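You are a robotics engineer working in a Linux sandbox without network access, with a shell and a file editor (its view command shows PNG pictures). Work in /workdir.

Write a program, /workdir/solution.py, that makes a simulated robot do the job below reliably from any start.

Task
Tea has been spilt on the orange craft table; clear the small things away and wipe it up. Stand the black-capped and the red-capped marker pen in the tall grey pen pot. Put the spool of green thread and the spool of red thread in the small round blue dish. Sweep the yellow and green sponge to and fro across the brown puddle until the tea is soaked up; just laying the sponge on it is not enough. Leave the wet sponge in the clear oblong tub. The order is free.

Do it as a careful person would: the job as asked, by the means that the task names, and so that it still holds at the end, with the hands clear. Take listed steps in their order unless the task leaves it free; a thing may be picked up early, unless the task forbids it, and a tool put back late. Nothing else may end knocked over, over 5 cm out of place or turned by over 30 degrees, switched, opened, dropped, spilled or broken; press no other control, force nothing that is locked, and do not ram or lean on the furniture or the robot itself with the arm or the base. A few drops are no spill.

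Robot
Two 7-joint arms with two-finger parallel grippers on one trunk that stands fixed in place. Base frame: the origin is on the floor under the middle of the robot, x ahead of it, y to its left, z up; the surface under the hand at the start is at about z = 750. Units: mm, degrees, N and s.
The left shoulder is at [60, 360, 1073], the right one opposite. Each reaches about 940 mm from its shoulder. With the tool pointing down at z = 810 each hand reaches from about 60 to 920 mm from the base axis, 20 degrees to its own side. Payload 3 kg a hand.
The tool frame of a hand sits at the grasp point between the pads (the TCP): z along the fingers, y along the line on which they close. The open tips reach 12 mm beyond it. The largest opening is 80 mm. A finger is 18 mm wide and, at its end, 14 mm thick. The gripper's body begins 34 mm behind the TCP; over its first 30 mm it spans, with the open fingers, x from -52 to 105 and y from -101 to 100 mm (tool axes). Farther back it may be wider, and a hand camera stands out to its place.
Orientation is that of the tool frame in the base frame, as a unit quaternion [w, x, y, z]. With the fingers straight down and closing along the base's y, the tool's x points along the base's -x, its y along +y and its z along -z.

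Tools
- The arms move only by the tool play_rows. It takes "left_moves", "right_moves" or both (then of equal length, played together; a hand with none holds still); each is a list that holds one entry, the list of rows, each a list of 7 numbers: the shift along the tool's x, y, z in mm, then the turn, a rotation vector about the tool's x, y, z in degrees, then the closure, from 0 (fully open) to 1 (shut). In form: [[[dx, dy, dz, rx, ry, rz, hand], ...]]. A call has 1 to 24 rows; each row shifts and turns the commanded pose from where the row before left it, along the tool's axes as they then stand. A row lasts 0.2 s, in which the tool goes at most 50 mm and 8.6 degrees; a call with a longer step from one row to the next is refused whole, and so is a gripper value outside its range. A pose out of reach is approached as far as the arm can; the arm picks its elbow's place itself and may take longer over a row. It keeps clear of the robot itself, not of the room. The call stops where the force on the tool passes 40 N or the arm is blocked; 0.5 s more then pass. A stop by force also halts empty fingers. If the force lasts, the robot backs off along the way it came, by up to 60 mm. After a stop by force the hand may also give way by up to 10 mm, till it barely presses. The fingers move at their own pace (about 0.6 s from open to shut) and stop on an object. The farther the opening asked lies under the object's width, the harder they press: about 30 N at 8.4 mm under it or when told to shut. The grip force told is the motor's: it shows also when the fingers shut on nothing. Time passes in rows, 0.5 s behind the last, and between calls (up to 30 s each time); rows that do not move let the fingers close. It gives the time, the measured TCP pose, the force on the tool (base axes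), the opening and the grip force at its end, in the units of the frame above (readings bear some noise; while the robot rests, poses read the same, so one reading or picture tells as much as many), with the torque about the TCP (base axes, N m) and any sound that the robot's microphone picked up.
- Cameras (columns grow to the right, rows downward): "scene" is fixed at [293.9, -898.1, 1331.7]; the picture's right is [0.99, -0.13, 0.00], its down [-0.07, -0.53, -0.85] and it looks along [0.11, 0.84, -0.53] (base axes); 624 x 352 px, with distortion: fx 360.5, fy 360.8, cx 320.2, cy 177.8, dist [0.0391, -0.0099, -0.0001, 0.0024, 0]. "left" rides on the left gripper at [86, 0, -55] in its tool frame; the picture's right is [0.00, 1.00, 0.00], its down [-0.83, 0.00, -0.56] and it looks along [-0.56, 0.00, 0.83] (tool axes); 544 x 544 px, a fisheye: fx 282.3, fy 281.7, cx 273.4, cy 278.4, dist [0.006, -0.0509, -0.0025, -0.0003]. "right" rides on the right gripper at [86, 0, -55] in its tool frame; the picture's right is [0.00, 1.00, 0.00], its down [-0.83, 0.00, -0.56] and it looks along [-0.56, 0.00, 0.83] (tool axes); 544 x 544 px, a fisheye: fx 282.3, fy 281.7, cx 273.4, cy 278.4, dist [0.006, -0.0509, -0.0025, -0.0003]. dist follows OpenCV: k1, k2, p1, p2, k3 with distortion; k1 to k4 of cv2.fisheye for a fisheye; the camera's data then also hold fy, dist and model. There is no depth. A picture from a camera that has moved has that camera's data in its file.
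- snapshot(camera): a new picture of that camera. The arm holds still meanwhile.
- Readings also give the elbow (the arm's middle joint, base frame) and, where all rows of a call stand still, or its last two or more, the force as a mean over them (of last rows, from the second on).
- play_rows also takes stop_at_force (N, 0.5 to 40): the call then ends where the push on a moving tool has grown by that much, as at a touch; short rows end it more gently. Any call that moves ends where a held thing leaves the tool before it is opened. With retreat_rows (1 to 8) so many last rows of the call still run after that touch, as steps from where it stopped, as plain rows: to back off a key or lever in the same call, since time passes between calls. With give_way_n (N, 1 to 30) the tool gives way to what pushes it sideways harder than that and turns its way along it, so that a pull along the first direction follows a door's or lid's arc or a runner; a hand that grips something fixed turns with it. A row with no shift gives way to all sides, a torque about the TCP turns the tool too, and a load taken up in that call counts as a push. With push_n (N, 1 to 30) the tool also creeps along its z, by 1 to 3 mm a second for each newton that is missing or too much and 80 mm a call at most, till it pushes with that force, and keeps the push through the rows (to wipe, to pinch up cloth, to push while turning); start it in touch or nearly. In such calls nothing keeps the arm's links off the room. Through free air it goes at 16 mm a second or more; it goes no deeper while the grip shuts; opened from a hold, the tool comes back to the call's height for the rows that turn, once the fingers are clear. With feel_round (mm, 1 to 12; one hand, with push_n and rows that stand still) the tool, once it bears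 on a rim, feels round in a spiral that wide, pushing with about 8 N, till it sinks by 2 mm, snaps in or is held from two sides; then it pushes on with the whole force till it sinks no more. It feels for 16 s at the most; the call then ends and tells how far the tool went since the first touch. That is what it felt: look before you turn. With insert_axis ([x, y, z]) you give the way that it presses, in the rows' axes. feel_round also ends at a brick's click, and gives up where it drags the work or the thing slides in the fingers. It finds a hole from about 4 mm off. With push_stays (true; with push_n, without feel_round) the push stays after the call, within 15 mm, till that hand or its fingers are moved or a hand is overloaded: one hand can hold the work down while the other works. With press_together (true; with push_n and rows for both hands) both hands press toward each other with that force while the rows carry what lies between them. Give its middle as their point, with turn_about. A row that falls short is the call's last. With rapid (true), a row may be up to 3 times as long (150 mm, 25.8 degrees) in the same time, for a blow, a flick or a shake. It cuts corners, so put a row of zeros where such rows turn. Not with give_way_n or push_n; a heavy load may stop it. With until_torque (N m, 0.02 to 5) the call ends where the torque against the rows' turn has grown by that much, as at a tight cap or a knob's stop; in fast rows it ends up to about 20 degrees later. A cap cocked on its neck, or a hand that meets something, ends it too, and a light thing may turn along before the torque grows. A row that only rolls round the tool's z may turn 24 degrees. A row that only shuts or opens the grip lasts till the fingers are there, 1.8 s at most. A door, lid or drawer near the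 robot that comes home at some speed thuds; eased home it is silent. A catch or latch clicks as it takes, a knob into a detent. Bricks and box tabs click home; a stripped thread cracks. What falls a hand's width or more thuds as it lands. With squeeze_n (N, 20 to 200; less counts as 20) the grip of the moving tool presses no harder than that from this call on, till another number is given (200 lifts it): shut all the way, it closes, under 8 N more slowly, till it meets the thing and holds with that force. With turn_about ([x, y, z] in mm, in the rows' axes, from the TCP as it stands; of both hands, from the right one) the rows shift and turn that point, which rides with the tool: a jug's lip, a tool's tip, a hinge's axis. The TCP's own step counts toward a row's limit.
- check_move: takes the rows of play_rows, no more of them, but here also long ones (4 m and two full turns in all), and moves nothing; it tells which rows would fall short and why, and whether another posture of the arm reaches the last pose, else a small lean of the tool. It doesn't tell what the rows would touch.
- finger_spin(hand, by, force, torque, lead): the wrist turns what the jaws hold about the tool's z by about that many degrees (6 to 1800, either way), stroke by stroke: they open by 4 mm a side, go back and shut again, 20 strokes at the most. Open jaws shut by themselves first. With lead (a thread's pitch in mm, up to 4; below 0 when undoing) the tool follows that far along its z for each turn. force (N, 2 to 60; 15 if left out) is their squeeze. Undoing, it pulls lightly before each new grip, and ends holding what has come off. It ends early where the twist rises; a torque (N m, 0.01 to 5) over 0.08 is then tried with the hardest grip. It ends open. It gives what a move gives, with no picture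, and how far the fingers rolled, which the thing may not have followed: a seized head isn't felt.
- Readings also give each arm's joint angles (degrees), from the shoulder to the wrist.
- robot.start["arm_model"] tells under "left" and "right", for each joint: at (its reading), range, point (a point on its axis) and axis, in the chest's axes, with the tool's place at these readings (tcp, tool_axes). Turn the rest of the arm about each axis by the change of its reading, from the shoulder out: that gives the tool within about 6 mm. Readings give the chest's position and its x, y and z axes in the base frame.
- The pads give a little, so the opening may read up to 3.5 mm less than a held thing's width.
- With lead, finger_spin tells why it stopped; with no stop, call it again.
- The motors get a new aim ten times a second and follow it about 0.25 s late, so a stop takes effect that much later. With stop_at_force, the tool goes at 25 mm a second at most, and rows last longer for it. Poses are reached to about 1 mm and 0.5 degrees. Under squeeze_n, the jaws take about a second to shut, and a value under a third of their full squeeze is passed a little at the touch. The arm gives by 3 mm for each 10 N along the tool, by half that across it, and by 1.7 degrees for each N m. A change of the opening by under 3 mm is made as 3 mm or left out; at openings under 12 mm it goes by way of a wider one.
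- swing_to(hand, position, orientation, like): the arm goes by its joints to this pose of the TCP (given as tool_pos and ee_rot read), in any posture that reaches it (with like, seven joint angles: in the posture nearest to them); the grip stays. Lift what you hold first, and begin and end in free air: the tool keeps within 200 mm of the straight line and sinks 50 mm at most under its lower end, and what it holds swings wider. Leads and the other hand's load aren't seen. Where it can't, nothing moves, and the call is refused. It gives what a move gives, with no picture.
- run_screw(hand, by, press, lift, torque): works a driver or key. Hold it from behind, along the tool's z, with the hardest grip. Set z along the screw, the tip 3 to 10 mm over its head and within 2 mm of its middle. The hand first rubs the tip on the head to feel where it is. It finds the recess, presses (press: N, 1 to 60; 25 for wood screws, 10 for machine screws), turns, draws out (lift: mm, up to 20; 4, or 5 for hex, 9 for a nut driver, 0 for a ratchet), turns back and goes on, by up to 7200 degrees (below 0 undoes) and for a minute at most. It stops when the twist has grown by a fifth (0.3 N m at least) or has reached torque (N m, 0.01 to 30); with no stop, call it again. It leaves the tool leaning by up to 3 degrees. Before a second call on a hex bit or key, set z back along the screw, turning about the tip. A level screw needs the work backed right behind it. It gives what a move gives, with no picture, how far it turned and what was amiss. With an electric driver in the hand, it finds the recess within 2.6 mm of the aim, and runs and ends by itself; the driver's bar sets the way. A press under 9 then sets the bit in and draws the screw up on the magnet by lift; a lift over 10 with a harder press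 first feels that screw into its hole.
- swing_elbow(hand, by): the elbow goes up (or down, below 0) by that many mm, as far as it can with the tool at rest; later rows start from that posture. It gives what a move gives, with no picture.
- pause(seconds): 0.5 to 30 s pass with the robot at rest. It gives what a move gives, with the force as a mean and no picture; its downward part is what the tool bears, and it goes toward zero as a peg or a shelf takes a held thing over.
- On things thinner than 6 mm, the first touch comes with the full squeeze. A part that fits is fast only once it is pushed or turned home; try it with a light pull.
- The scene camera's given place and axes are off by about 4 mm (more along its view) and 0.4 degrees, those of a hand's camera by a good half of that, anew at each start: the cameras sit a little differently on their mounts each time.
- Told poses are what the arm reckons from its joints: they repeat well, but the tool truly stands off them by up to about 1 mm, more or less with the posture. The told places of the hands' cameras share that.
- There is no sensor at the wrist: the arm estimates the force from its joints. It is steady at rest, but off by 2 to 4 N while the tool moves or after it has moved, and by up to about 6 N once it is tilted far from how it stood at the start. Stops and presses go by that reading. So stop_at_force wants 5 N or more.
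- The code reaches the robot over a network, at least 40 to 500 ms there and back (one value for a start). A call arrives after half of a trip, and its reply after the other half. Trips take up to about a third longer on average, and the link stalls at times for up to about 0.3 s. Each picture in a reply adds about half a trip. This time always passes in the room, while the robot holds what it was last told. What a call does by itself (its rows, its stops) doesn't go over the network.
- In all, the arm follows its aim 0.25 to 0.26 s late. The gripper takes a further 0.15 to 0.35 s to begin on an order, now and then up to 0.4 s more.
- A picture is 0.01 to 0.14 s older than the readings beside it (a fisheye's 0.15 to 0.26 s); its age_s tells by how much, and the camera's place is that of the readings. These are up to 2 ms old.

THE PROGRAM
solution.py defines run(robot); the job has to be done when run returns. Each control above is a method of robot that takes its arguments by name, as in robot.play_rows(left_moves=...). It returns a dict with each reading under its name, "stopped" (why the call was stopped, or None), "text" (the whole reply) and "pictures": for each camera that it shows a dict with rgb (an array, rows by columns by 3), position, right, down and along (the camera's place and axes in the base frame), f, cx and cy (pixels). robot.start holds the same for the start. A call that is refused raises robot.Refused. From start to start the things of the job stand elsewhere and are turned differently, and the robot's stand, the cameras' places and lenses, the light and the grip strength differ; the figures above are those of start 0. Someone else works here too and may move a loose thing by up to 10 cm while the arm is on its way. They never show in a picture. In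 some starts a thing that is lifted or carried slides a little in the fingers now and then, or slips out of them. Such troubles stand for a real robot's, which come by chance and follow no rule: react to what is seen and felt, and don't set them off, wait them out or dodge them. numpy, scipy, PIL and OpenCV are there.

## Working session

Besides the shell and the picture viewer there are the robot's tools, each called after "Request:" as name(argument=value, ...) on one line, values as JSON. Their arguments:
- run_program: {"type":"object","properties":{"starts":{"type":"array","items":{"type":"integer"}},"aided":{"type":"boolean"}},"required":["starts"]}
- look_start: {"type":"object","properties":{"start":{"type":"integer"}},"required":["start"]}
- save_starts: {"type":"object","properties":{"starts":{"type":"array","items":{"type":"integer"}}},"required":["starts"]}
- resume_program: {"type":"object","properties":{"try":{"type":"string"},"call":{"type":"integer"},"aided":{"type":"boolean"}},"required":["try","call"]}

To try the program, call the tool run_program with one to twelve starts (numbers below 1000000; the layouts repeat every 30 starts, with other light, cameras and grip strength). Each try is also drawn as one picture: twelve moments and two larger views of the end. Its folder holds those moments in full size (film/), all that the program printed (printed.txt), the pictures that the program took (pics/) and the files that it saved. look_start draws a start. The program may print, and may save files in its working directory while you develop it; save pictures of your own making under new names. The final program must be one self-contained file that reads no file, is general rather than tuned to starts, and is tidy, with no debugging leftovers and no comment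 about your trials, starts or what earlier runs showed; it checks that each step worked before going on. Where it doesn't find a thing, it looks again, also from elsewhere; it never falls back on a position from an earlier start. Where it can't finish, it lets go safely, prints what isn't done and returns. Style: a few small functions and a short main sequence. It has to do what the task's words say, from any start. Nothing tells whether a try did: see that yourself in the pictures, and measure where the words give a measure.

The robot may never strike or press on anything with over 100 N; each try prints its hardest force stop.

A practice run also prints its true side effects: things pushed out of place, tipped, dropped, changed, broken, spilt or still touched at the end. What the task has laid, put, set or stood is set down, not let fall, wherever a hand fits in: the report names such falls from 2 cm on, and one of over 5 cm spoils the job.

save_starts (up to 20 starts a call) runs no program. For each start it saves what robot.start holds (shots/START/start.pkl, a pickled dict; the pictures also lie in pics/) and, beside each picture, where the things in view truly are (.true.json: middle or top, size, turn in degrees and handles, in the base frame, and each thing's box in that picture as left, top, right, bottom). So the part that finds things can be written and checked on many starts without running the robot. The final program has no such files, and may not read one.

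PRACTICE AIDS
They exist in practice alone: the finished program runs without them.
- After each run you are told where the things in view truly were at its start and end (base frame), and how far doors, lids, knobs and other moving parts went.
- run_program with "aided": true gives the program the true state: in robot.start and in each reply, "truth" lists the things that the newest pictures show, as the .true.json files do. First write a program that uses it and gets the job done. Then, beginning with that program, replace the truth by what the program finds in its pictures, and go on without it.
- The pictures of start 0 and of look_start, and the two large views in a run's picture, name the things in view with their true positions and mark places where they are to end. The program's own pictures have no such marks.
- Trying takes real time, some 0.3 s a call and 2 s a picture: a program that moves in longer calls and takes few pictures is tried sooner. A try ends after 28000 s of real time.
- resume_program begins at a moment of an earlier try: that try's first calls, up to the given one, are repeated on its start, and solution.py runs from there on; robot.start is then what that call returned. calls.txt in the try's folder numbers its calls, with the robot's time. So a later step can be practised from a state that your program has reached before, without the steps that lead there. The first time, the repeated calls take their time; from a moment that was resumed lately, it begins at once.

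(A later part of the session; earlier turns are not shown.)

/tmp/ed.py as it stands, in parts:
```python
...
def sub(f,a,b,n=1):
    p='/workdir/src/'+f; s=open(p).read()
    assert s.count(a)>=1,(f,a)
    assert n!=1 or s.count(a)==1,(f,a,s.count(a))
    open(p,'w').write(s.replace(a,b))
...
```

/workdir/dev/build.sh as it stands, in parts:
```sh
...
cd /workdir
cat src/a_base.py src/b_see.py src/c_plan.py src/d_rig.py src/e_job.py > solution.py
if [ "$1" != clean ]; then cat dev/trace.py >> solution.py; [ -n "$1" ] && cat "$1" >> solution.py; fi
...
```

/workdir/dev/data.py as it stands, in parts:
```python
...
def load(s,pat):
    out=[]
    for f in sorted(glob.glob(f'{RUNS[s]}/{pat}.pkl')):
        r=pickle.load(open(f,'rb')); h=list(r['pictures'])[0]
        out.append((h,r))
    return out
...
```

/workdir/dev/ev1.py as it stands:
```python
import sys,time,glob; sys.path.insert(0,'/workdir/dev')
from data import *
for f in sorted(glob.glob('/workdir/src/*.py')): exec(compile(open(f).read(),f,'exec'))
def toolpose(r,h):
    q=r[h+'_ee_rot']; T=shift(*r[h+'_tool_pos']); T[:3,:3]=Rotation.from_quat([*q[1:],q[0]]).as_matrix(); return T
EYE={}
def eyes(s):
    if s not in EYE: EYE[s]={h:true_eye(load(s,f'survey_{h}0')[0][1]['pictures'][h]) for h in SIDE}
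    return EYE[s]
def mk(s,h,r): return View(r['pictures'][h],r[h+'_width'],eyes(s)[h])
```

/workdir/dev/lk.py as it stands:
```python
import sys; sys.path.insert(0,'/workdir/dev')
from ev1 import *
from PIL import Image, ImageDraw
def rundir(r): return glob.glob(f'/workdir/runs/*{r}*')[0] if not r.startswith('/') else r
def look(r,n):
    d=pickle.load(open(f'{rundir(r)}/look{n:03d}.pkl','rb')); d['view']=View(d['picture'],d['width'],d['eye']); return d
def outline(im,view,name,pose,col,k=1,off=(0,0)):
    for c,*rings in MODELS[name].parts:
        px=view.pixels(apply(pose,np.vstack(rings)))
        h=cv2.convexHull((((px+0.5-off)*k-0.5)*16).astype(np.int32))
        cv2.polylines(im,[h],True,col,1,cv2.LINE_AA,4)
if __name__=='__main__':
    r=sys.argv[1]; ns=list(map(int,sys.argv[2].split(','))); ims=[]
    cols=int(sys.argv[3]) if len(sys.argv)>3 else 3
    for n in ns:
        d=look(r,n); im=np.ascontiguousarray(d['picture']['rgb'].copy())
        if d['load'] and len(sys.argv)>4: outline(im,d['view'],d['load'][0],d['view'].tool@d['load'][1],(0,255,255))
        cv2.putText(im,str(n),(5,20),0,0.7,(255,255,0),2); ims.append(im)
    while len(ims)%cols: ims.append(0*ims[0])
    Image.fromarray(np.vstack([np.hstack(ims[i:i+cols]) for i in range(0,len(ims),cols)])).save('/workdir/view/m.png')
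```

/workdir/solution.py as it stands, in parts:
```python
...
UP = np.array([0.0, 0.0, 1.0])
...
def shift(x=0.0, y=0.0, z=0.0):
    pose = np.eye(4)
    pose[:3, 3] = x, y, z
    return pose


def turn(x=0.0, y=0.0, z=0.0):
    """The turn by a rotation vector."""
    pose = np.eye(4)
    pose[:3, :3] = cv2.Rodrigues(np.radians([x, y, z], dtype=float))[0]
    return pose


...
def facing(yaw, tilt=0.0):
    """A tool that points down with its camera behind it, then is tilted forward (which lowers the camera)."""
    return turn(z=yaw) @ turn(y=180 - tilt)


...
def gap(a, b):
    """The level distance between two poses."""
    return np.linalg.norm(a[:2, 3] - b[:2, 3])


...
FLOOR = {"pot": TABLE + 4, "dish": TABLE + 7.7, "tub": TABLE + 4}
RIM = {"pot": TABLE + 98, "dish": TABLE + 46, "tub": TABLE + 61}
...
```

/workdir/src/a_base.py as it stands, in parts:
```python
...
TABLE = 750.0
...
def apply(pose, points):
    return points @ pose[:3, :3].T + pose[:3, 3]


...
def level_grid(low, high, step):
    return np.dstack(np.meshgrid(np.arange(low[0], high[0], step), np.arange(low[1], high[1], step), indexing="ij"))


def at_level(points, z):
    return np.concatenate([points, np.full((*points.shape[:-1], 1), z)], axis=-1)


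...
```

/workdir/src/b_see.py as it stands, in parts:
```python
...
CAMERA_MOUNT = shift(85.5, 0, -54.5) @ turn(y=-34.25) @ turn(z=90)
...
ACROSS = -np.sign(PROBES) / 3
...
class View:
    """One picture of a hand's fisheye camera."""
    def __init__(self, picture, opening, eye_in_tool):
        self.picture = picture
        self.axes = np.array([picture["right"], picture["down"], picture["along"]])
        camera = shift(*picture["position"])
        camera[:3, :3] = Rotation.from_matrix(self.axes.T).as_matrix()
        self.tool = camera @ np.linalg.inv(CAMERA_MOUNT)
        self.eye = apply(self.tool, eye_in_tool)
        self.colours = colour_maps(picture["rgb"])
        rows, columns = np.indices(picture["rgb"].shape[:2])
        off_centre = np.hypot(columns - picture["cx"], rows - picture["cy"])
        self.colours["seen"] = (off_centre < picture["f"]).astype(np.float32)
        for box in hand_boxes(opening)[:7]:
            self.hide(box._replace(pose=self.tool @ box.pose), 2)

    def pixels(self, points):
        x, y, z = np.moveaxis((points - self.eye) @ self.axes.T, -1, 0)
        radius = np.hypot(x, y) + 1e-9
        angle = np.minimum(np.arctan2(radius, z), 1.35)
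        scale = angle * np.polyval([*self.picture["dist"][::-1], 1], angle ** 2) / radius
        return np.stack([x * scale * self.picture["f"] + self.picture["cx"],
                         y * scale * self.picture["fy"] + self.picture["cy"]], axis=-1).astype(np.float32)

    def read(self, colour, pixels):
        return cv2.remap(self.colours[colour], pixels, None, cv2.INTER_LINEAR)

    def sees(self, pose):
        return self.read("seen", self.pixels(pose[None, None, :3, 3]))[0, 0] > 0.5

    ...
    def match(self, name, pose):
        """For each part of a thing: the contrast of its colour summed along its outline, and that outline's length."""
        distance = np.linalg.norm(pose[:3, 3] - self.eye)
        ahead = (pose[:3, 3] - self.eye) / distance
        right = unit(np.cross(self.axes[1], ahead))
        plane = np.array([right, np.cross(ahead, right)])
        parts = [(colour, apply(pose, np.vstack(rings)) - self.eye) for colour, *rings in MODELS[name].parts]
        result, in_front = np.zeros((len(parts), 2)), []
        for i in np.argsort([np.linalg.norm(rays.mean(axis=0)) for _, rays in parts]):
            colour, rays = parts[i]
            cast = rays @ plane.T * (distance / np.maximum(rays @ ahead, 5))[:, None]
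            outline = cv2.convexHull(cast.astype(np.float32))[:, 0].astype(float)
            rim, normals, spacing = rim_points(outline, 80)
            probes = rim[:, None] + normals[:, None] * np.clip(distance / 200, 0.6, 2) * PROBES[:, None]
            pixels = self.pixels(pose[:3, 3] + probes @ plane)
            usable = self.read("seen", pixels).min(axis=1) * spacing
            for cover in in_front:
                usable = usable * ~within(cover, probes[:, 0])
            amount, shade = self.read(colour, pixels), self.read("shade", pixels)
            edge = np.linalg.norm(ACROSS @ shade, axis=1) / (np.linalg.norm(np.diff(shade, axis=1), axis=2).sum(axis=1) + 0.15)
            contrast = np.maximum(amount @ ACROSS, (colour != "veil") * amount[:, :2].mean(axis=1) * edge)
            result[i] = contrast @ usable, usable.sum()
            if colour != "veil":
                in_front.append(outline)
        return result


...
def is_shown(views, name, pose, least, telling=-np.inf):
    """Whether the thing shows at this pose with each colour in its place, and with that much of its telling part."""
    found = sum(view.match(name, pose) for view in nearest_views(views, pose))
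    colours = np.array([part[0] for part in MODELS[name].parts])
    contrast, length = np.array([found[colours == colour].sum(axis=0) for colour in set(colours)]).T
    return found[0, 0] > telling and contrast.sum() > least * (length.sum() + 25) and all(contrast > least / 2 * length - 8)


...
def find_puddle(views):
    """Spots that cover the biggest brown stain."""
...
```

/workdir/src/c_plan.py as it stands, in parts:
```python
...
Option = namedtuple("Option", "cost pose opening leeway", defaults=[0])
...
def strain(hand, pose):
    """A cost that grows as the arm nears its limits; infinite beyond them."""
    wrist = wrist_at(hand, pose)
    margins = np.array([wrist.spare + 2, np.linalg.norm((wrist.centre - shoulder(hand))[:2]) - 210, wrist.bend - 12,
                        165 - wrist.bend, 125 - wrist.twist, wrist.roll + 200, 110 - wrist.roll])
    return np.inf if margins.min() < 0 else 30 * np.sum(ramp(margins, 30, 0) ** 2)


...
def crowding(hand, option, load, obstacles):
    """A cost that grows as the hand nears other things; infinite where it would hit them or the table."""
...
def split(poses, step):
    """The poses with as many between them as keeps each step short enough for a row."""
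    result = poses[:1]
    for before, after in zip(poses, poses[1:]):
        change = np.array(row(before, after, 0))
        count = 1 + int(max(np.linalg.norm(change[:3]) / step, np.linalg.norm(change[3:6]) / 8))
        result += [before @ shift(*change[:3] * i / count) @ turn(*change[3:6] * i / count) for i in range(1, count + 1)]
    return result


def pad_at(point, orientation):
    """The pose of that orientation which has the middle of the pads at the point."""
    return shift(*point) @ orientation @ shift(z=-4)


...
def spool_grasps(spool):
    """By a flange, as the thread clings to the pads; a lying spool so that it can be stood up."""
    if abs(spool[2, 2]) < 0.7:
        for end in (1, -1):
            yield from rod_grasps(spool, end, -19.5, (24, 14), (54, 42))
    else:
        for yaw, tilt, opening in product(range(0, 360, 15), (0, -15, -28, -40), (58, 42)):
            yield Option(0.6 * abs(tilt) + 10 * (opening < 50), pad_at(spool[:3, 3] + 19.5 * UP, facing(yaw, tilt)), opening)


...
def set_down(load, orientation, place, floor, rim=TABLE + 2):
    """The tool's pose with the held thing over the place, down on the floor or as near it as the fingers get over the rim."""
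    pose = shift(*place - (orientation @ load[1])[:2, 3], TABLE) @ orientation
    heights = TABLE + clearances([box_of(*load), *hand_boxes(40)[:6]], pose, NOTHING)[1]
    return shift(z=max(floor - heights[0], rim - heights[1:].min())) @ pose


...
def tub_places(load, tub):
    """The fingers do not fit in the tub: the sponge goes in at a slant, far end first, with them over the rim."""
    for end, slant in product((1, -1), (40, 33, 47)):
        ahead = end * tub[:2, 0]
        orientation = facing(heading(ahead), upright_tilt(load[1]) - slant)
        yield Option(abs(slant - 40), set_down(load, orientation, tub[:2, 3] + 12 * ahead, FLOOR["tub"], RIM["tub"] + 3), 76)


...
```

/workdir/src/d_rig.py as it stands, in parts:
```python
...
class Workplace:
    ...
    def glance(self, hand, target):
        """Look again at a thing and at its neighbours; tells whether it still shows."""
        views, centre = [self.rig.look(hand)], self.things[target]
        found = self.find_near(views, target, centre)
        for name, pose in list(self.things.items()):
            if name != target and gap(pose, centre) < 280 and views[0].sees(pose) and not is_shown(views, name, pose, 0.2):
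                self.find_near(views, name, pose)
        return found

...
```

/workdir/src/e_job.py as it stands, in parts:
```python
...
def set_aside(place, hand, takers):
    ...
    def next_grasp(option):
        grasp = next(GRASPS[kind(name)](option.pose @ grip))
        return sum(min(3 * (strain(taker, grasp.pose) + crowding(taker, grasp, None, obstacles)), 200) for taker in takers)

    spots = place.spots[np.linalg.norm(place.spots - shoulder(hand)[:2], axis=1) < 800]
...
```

```bash
cd /workdir; python - <<'E'
exec(open('/tmp/ed.py').read())
sub('b_see.py','''            edge = np.linalg.norm(ACROSS @ shade, axis=1) / (np.linalg.norm(np.diff(shade, axis=1), axis=2).sum(axis=1) + 0.15)
''','''            unrest = np.linalg.norm(np.diff(shade, axis=1), axis=2).sum(axis=1)
            edge = np.linalg.norm(ACROSS @ shade, axis=1) / (unrest + 0.15)
''')
sub('b_see.py','''    return found[0, 0] > telling and contrast.sum() > least * (length.sum() + 25) and all(contrast > least / 2 * length - 8)
''','''    each_shows = all(contrast > least / 2 * length - 8)
    return each_shows and found[0, 0] > telling and contrast.sum() > least * (length.sum() + 25)
''')
sub('c_plan.py','''        result += [before @ shift(*change[:3] * i / count) @ turn(*change[3:6] * i / count) for i in range(1, count + 1)]
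''','''        result += [before @ shift(*part[:3]) @ turn(*part[3:6]) for part in np.linspace(0, change, count + 1)[1:]]
''')
sub('c_plan.py','''            yield Option(0.6 * abs(tilt) + 10 * (opening < 50), pad_at(spool[:3, 3] + 19.5 * UP, facing(yaw, tilt)), opening)
''','''            pose = pad_at(spool[:3, 3] + 19.5 * UP, facing(yaw, tilt))
            yield Option(0.6 * abs(tilt) + 10 * (opening < 50), pose, opening)
''')
sub('c_plan.py','''    """The tool's pose with the held thing over the place, down on the floor or as near it as the fingers get over the rim."""
''','''    """The tool's pose with the held thing at the place: on the floor, or as near it as the rim lets the fingers."""
''')
sub('c_plan.py','''        yield Option(abs(slant - 40), set_down(load, orientation, tub[:2, 3] + 12 * ahead, FLOOR["tub"], RIM["tub"] + 3), 76)
''','''        pose = set_down(load, orientation, tub[:2, 3] + 12 * ahead, FLOOR["tub"], RIM["tub"] + 3)
        yield Option(abs(slant - 40), pose, 76)
''')
sub('d_rig.py','''            if name != target and gap(pose, centre) < 280 and views[0].sees(pose) and not is_shown(views, name, pose, 0.2):
''','''            in_sight = name != target and gap(pose, centre) < 280 and views[0].sees(pose)
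            if in_sight and not is_shown(views, name, pose, 0.2):
''')
sub('e_job.py','''        return sum(min(3 * (strain(taker, grasp.pose) + crowding(taker, grasp, None, obstacles)), 200) for taker in takers)
''','''        costs = [strain(taker, grasp.pose) + crowding(taker, grasp, None, obstacles) for taker in takers]
        return sum(min(3 * cost, 200) for cost in costs)
''')
E
dev/build.sh clean; awk 'length>120 {print FILENAME": "FNR": "length}' src/*.py; python - <<'E'
import ast,collections
t=ast.parse(open('/workdir/solution.py').read())
used=collections.Counter([n.id for n in ast.walk(t) if isinstance(n,ast.Name) and isinstance(n.ctx,ast.Load)]+[n.attr for n in ast.walk(t) if isinstance(n,ast.Attribute)])
defs=[n.name for n in ast.walk(t) if isinstance(n,(ast.FunctionDef,ast.ClassDef))]+[n.id for n in ast.walk(t) if isinstance(n,ast.Name) and isinstance(n.ctx,ast.Store)]+[a.asname or a.name for n in ast.walk(t) if isinstance(n,(ast.Import,ast.ImportFrom)) for a in n.names]
print('unused',sorted({d for d in defs if not used[d]}))
print(sorted(((n.end_lineno-n.lineno+1,n.name) for n in ast.walk(t) if isinstance(n,ast.FunctionDef)),reverse=True)[:8])
E
grep -n "open(\|pickle\|truth" solution.py; md5sum solution.py
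```

```text
1240 solution.py
unused ['_', '__init__']
[(26, 'match'), (24, 'colour_maps'), (23, 'sweep_tea'), (22, 'wipe_up'), (22, 'map_table'), (19, 'strokes_over'), (19, 'set_aside'), (19, 'pick')]
ae76b322d48a61ecb92acd23d5863821  solution.py
```

Request:
run_program(starts=[210,211,212,213,214,215,216,217,218,219])

```text
start 210: the program ran to its end; ended at 411 s after 178 calls; force stops 0; side effects: none; picture: runs/021_start210/film.png
truly, at the start (base frame, mm): marker pen middle [565.0, 419.0, 759.0], turned 120.0 degrees; pen pot middle [450.0, 520.0, 799.0], turned -155.0 degrees; marker pen middle [735.0, 345.0, 759.0], turned -113.0 degrees; thread spool middle [648.0, -322.0, 771.0], turned 12.0 degrees; dish for yarn ends middle [541.0, -235.0, 773.0], turned -80.0 degrees; thread spool middle [531.0, -419.0, 771.0], turned -148.0 degrees; sponge middle [478.0, -102.0, 766.0]; plastic tub middle [411.0, -430.0, 780.0], turned 69.0 degrees
truly, at the end (base frame, mm): marker pen middle [442.0, 509.0, 819.0], turned -129.0 degrees; pen pot middle [450.0, 520.0, 799.0], turned -155.0 degrees; marker pen middle [435.0, 540.0, 821.0], turned -56.0 degrees; thread spool middle [523.0, -238.0, 779.0], turned 15.0 degrees; dish for yarn ends middle [541.0, -235.0, 773.0], turned -80.0 degrees; thread spool middle [558.0, -232.0, 779.0], turned -146.0 degrees; sponge middle [408.0, -438.0, 770.0]; plastic tub middle [411.0, -430.0, 780.0], turned 69.0 degrees; yarn skein middle [695.0, -555.0, 798.0], turned 90.0 degrees; red yarn middle [695.0, 511.0, 753.0]; yarn skein middle [664.0, 700.0, 790.0], turned 90.0 degrees
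done

start 211: the program ran to its end; ended at 324 s after 160 calls; force stops 0; side effects: none; picture: runs/021_start211/film.png
truly, at the start (base frame, mm): marker pen middle [637.0, 184.0, 759.0], turned -152.0 degrees; pen pot middle [523.0, 417.0, 799.0], turned -31.0 degrees; marker pen middle [685.0, 356.0, 759.0], turned -17.0 degrees; thread spool middle [733.0, -175.0, 771.0], turned -100.0 degrees; dish for yarn ends middle [737.0, -349.0, 773.0], turned -17.0 degrees; thread spool middle [626.0, -40.0, 771.0], turned 171.0 degrees; sponge middle [622.0, -325.0, 766.0]; plastic tub middle [586.0, -567.0, 780.0], turned -77.0 degrees
truly, at the end (base frame, mm): marker pen middle [510.0, 414.0, 819.0], turned -157.0 degrees; pen pot middle [523.0, 417.0, 799.0], turned -30.0 degrees; marker pen middle [515.0, 441.0, 821.0], turned -71.0 degrees; thread spool middle [756.0, -348.0, 779.0], turned -98.0 degrees; dish for yarn ends middle [737.0, -349.0, 773.0], turned -17.0 degrees; thread spool middle [720.0, -349.0, 779.0], turned 170.0 degrees; sponge middle [584.0, -559.0, 770.0]; plastic tub middle [586.0, -567.0, 780.0], turned -77.0 degrees
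done

start 212: the program ran to its end; ended at 418 s after 213 calls; force stops 0; side effects: none; picture: runs/021_start212/film.png
truly, at the start (base frame, mm): marker pen middle [617.0, 503.0, 759.0], turned -177.0 degrees; pen pot middle [751.0, 464.0, 799.0], turned -76.0 degrees; marker pen middle [735.0, 246.0, 759.0], turned 25.0 degrees; thread spool middle [606.0, -100.0, 771.0], turned -93.0 degrees; dish for yarn ends middle [575.0, -377.0, 773.0], turned 66.0 degrees; thread spool middle [657.0, -286.0, 771.0], turned 143.0 degrees; sponge middle [578.0, -173.0, 766.0]; plastic tub middle [593.0, -557.0, 780.0], turned -71.0 degrees
truly, at the end (base frame, mm): marker pen middle [754.0, 452.0, 819.0], turned -89.0 degrees; pen pot middle [752.0, 466.0, 799.0], turned -76.0 degrees; marker pen middle [728.0, 478.0, 822.0], turned -39.0 degrees; thread spool middle [587.0, -365.0, 779.0], turned -93.0 degrees; dish for yarn ends middle [575.0, -377.0, 773.0], turned 66.0 degrees; thread spool middle [563.0, -390.0, 779.0], turned 143.0 degrees; sponge middle [595.0, -565.0, 770.0]; plastic tub middle [593.0, -557.0, 780.0], turned -71.0 degrees
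done

start 213: the program ran to its end; ended at 408 s after 171 calls; force stops 0; side effects: none; picture: runs/021_start213/film.png
truly, at the start (base frame, mm): marker pen middle [627.0, 223.0, 759.0], turned 6.0 degrees; pen pot middle [734.0, 631.0, 799.0], turned 36.0 degrees; marker pen middle [753.0, 340.0, 759.0], turned -32.0 degrees; thread spool middle [542.0, -171.0, 771.0], turned -116.0 degrees; dish for yarn ends middle [676.0, -315.0, 773.0], turned -9.0 degrees; thread spool middle [548.0, -323.0, 771.0], turned 2.0 degrees; sponge middle [652.0, -108.0, 766.0]; plastic tub middle [724.0, -526.0, 780.0], turned 130.0 degrees
truly, at the end (base frame, mm): marker pen middle [742.0, 621.0, 819.0], turned -44.0 degrees; pen pot middle [734.0, 631.0, 799.0], turned 36.0 degrees; marker pen middle [746.0, 652.0, 821.0], turned -55.0 degrees; thread spool middle [656.0, -320.0, 779.0], turned -113.0 degrees; dish for yarn ends middle [676.0, -315.0, 773.0], turned -9.0 degrees; thread spool middle [692.0, -315.0, 779.0], turned 3.0 degrees; sponge middle [717.0, -518.0, 770.0]; plastic tub middle [724.0, -526.0, 780.0], turned 130.0 degrees
truly, parts that move: dial turns from 0 (shut) to 355 (open) degrees: 0 at the start, 0 to 0 on the way, 0 at the end
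done

start 214: the program ran to its end; ended at 342 s after 175 calls; force stops 0; side effects: none; picture: runs/021_start214/film.png
truly, at the start (base frame, mm): marker pen middle [454.0, 315.0, 759.0], turned 61.0 degrees; pen pot middle [421.0, 640.0, 799.0], turned 155.0 degrees; marker pen middle [646.0, 164.0, 759.0], turned 63.0 degrees; thread spool middle [526.0, -250.0, 771.0], turned 167.0 degrees; dish for yarn ends middle [603.0, -336.0, 773.0], turned -109.0 degrees; thread spool middle [586.0, 0.0, 771.0], turned -107.0 degrees; sponge middle [428.0, -211.0, 766.0]; plastic tub middle [479.0, -491.0, 780.0], turned -25.0 degrees; yarn skein middle [745.0, -505.0, 798.0], turned 90.0 degrees
truly, at the end (base frame, mm): marker pen middle [433.0, 634.0, 819.0], turned -27.0 degrees; pen pot middle [421.0, 640.0, 799.0], turned 155.0 degrees; marker pen middle [404.0, 621.0, 821.0], turned -12.0 degrees; thread spool middle [586.0, -335.0, 779.0], turned 166.0 degrees; dish for yarn ends middle [603.0, -336.0, 773.0], turned -109.0 degrees; thread spool middle [621.0, -335.0, 779.0], turned -107.0 degrees; sponge middle [472.0, -487.0, 770.0]; plastic tub middle [479.0, -491.0, 780.0], turned -25.0 degrees; yarn skein middle [745.0, -505.0, 798.0], turned 90.0 degrees; red yarn middle [745.0, 561.0, 753.0]
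done

start 215: the program ran to its end; ended at 352 s after 162 calls; force stops 0; side effects: none; picture: runs/021_start215/film.png
truly, at the start (base frame, mm): marker pen middle [850.0, 350.0, 759.0], turned -153.0 degrees; pen pot middle [706.0, 513.0, 799.0], turned -105.0 degrees; marker pen middle [757.0, 184.0, 759.0], turned -159.0 degrees; thread spool middle [910.0, -398.0, 771.0], turned -151.0 degrees; dish for yarn ends middle [693.0, -537.0, 773.0], turned 101.0 degrees; thread spool middle [682.0, -210.0, 771.0], turned -30.0 degrees; sponge middle [755.0, -113.0, 766.0]; plastic tub middle [586.0, -361.0, 780.0], turned 132.0 degrees
truly, at the end (base frame, mm): marker pen middle [695.0, 505.0, 818.0], turned -132.0 degrees; pen pot middle [706.0, 513.0, 799.0], turned -105.0 degrees; marker pen middle [687.0, 530.0, 821.0], turned -102.0 degrees; thread spool middle [697.0, -553.0, 779.0], turned 179.0 degrees; dish for yarn ends middle [693.0, -537.0, 773.0], turned 101.0 degrees; thread spool middle [689.0, -524.0, 779.0], turned -90.0 degrees; sponge middle [581.0, -355.0, 770.0]; plastic tub middle [586.0, -361.0, 780.0], turned 132.0 degrees
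truly, parts that move: dial turns from 0 (shut) to 355 (open) degrees: 0 at the start, 0 to 0 on the way, 0 at the end
done

start 216: the program ran to its end; ended at 449 s after 199 calls; force stops 0; side effects: none; picture: runs/021_start216/film.png
truly, at the start (base frame, mm): marker pen middle [511.0, 437.0, 759.0], turned 126.0 degrees; pen pot middle [486.0, 580.0, 799.0], turned -6.0 degrees; marker pen middle [478.0, 257.0, 759.0], turned 4.0 degrees; thread spool middle [443.0, 48.0, 771.0], turned -38.0 degrees; dish for yarn ends middle [568.0, -441.0, 773.0], turned -168.0 degrees; thread spool middle [703.0, -213.0, 771.0], turned -160.0 degrees; sponge middle [370.0, -56.0, 766.0]; plastic tub middle [408.0, -230.0, 780.0], turned -174.0 degrees
truly, at the end (base frame, mm): marker pen middle [477.0, 570.0, 819.0], turned -133.0 degrees; pen pot middle [486.0, 580.0, 799.0], turned -6.0 degrees; marker pen middle [473.0, 600.0, 821.0], turned -57.0 degrees; thread spool middle [550.0, -441.0, 779.0], turned -38.0 degrees; dish for yarn ends middle [568.0, -441.0, 773.0], turned -168.0 degrees; thread spool middle [582.0, -436.0, 779.0], turned -162.0 degrees; sponge middle [400.0, -231.0, 770.0]; plastic tub middle [408.0, -230.0, 780.0], turned -174.0 degrees; yarn skein middle [695.0, -455.0, 798.0], turned 90.0 degrees; lint roller middle [700.0, -675.0, 776.0], turned 174.0 degrees; red yarn middle [695.0, 611.0, 753.0]
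truly, parts that move: dial turns from 0 (shut) to 355 (open) degrees: 0 at the start, 0 to 0 on the way, 0 at the end
done

start 217: the program ran to its end; ended at 359 s after 173 calls; force stops 0; side effects: none; picture: runs/021_start217/film.png
truly, at the start (base frame, mm): marker pen middle [373.0, 364.0, 759.0], turned 119.0 degrees; pen pot middle [389.0, 536.0, 799.0], turned -67.0 degrees; marker pen middle [567.0, 194.0, 759.0], turned -44.0 degrees; thread spool middle [602.0, -445.0, 771.0], turned 145.0 degrees; dish for yarn ends middle [456.0, -482.0, 773.0], turned -113.0 degrees; thread spool middle [474.0, -105.0, 771.0], turned -56.0 degrees; sponge middle [301.0, -179.0, 766.0]; plastic tub middle [336.0, -630.0, 780.0], turned 6.0 degrees; punch needle middle [801.0, 183.0, 764.0], turned 171.0 degrees; punch needle middle [799.0, 214.0, 764.0], turned 168.0 degrees; punch needle middle [792.0, 249.0, 764.0], turned 170.0 degrees; red yarn scrap middle [811.0, 218.0, 758.0]; white yarn scrap middle [799.0, 250.0, 760.0]; embroidery frame middle [795.0, -129.0, 787.0], turned 90.0 degrees
truly, at the end (base frame, mm): marker pen middle [380.0, 526.0, 818.0], turned -129.0 degrees; pen pot middle [389.0, 536.0, 799.0], turned -67.0 degrees; marker pen middle [369.0, 554.0, 821.0], turned -41.0 degrees; thread spool middle [435.0, -481.0, 779.0], turned 147.0 degrees; dish for yarn ends middle [456.0, -482.0, 773.0], turned -113.0 degrees; thread spool middle [472.0, -488.0, 779.0], turned -55.0 degrees; sponge middle [328.0, -630.0, 770.0]; plastic tub middle [336.0, -630.0, 780.0], turned 6.0 degrees; yarn skein middle [564.0, 600.0, 790.0], turned 90.0 degrees; yarn skein middle [595.0, -655.0, 798.0], turned 90.0 degrees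; red yarn middle [595.0, 411.0, 753.0]; yarn skein middle [689.0, 630.0, 790.0], turned 90.0 degrees
done

start 218: the program ran to its end; ended at 421 s after 178 calls; force stops 0; side effects: none; picture: runs/021_start218/film.png
truly, at the start (base frame, mm): marker pen middle [684.0, 220.0, 759.0], turned 47.0 degrees; pen pot middle [654.0, 691.0, 799.0], turned 159.0 degrees; marker pen middle [784.0, 530.0, 759.0], turned 126.0 degrees; thread spool middle [931.0, -325.0, 771.0], turned 63.0 degrees; dish for yarn ends middle [784.0, -283.0, 773.0], turned 89.0 degrees; thread spool middle [604.0, -63.0, 771.0], turned -130.0 degrees; sponge middle [778.0, -104.0, 766.0]; plastic tub middle [674.0, -553.0, 780.0], turned -46.0 degrees
truly, at the end (base frame, mm): marker pen middle [666.0, 684.0, 819.0], turned -29.0 degrees; pen pot middle [654.0, 691.0, 799.0], turned 159.0 degrees; marker pen middle [634.0, 675.0, 821.0], turned -27.0 degrees; thread spool middle [791.0, -296.0, 779.0], turned 4.0 degrees; dish for yarn ends middle [784.0, -283.0, 773.0], turned 89.0 degrees; thread spool middle [781.0, -265.0, 779.0], turned 166.0 degrees; sponge middle [665.0, -545.0, 770.0]; plastic tub middle [673.0, -552.0, 780.0], turned -46.0 degrees
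done

start 219: the program ran to its end; ended at 394 s after 178 calls; force stops 0; side effects: none; picture: runs/021_start219/film.png
truly, at the start (base frame, mm): marker pen middle [623.0, 339.0, 759.0], turned 112.0 degrees; pen pot middle [734.0, 509.0, 799.0], turned 30.0 degrees; marker pen middle [777.0, 307.0, 759.0], turned 57.0 degrees; thread spool middle [693.0, -211.0, 771.0], turned 85.0 degrees; dish for yarn ends middle [669.0, -356.0, 773.0], turned 95.0 degrees; thread spool middle [890.0, -393.0, 771.0], turned 28.0 degrees; sponge middle [562.0, -161.0, 766.0]; plastic tub middle [726.0, -565.0, 780.0], turned 123.0 degrees
truly, at the end (base frame, mm): marker pen middle [727.0, 498.0, 819.0], turned -115.0 degrees; pen pot middle [734.0, 509.0, 799.0], turned 30.0 degrees; marker pen middle [710.0, 521.0, 821.0], turned -86.0 degrees; thread spool middle [655.0, -356.0, 779.0], turned 90.0 degrees; dish for yarn ends middle [669.0, -356.0, 773.0], turned 95.0 degrees; thread spool middle [687.0, -360.0, 779.0], turned 28.0 degrees; sponge middle [720.0, -555.0, 770.0]; plastic tub middle [726.0, -564.0, 780.0], turned 123.0 degrees
truly, parts that move: dial turns from 0 (shut) to 355 (open) degrees: 0 at the start, 0 to 0 on the way, 0 at the end
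done
```

```bash
cd /workdir; cp solution.py dev/solution_021.py; ls runs/021_start210 runs/021_start210/film; ls runs/021_start210/pics | tail -20; python -c "
from PIL import Image; import glob
for f in sorted(glob.glob('runs/021_start210/film/*')): print(f, Image.open(f).size if f.endswith(('png','jpg')) else '')"
```

```text
runs/021_start210:
calls.txt
film
film.png
pics
printed.txt
solution.py

runs/021_start210/film:
00_0s.png
01_25s.png
02_58s.png
03_77s.png
04_103s.png
05_126s.png
06_163s.png
07_192s.png
08_229s.png
09_274s.png
10_349s.png
11_411s.png
184_right.json
184_right.png
190_right.json
190_right.png
196_right.json
196_right.png
199_right.json
199_right.png
202_left.json
202_left.png
205_left.json
205_left.png
207_left.json
207_left.png
209_right.json
209_right.png
211_right.json
211_right.png
213_right.json
213_right.png
runs/021_start210/film/00_0s.png (640, 400)
runs/021_start210/film/01_25s.png (640, 400)
runs/021_start210/film/02_58s.png (640, 400)
runs/021_start210/film/03_77s.png (640, 400)
runs/021_start210/film/04_103s.png (640, 400)
runs/021_start210/film/05_126s.png (640, 400)
runs/021_start210/film/06_163s.png (640, 400)
runs/021_start210/film/07_192s.png (640, 400)
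runs/021_start210/film/08_229s.png (640, 400)
runs/021_start210/film/09_274s.png (640, 400)
runs/021_start210/film/10_349s.png (640, 400)
runs/021_start210/film/11_411s.png (640, 400)
```

View /workdir/runs/021_start210/film.png

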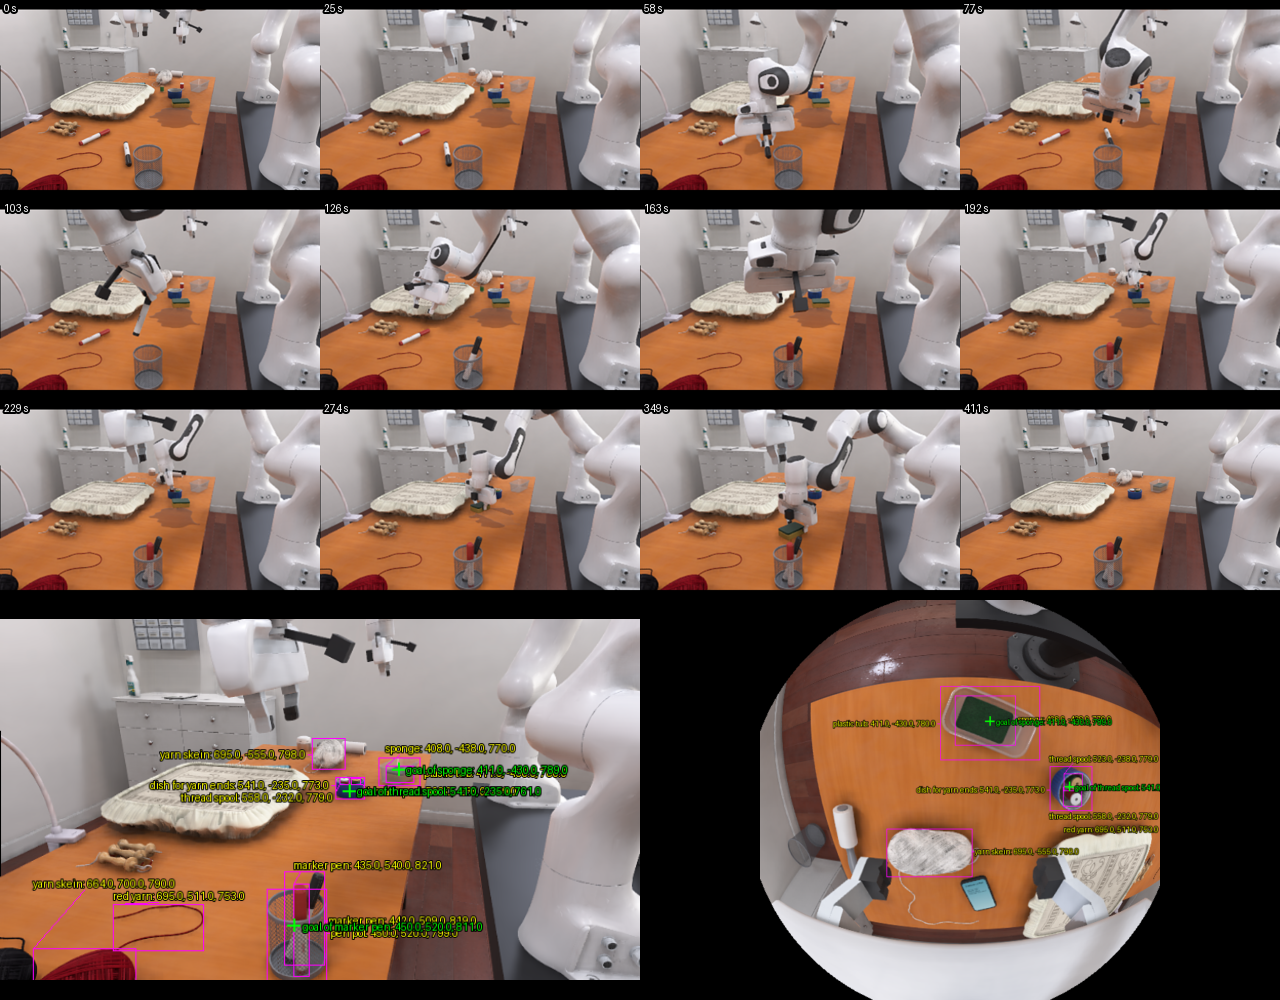

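```bash
cd /workdir; cat runs/021_start210/pics/209_right.json; echo; head -5 runs/021_start210/calls.txt; grep -c snapshot runs/021_start210/calls.txt; cat > dev/tea.py <<'E'
# top view of the spill from the first and the last survey, per run
import sys,json,glob; sys.path.insert(0,'/workdir/dev')
from lk import *
def view(f):
    d=json.load(open(f)); d['rgb']=np.array(Image.open(f[:-5]+'.png').convert('RGB'))
    for k in ('position','right','down','along'): d[k]=np.array(d[k],float)
    d.setdefault('f',d.get('fx'))
    return View(d,80,CAMERA_MOUNT[:3,3])
tiles=[]
for r in sorted(sum([glob.glob('/workdir/runs/'+a+'*') for a in sys.argv[1:]],[])):
    fs=[f for f in sorted(glob.glob(r+'/pics/*_left.json')+glob.glob(r+'/pics/*_right.json')) if 'true' not in f]
    post=[f for f in fs if np.linalg.norm(np.abs(np.array(json.load(open(f))['position']))-apply(shift(560,170,1100)@facing(0,-10),CAMERA_MOUNT[:3,3]))<8]
    first=[view(next(f for f in post if h in f)) for h in ('_left','_right')]; last=[view(next(f for f in post[::-1] if h in f)) for h in ('_left','_right')]
    c=find_puddle(first).mean(0); grid=level_grid(c-160,c+160,1.0)[::-1,::-1]
    pair=[]
    for vs in (first,last):
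        v=vs[0] if c[1]>0 else vs[1]
        pair.append(cv2.remap(v.picture['rgb'],v.pixels(at_level(grid,TABLE)),None,cv2.INTER_CUBIC))
    im=np.ascontiguousarray(np.hstack(pair)); cv2.putText(im,r.split('start')[-1],(4,20),0,0.7,(255,255,255),2); tiles.append(im)
while len(tiles)%3: tiles.append(0*tiles[0])
Image.fromarray(np.vstack([np.hstack(tiles[i:i+3]) for i in range(0,len(tiles),3)])).save('/workdir/view/tea.png')
E
export OMP_NUM_THREADS=1 OPENBLAS_NUM_THREADS=1; python dev/tea.py 021
```

```text
{"position": [484.4, -169.6, 1169.0], "right": [-0.0002, 1.0, 0.0006], "down": [0.9091, -0.0, 0.4164], "along": [0.4164, 0.0007, -0.9092], "f": 282.3, "cx": 273.4, "cy": 278.4, "fy": 281.7, "dist": [0.006, -0.0509, -0.0025, -0.0003], "model": "fisheye", "age_s": 0.237}
1 2.6 s play_rows
2 4.5 s play_rows
3 4.8 s snapshot
4 8.1 s play_rows
5 8.5 s snapshot
45
```

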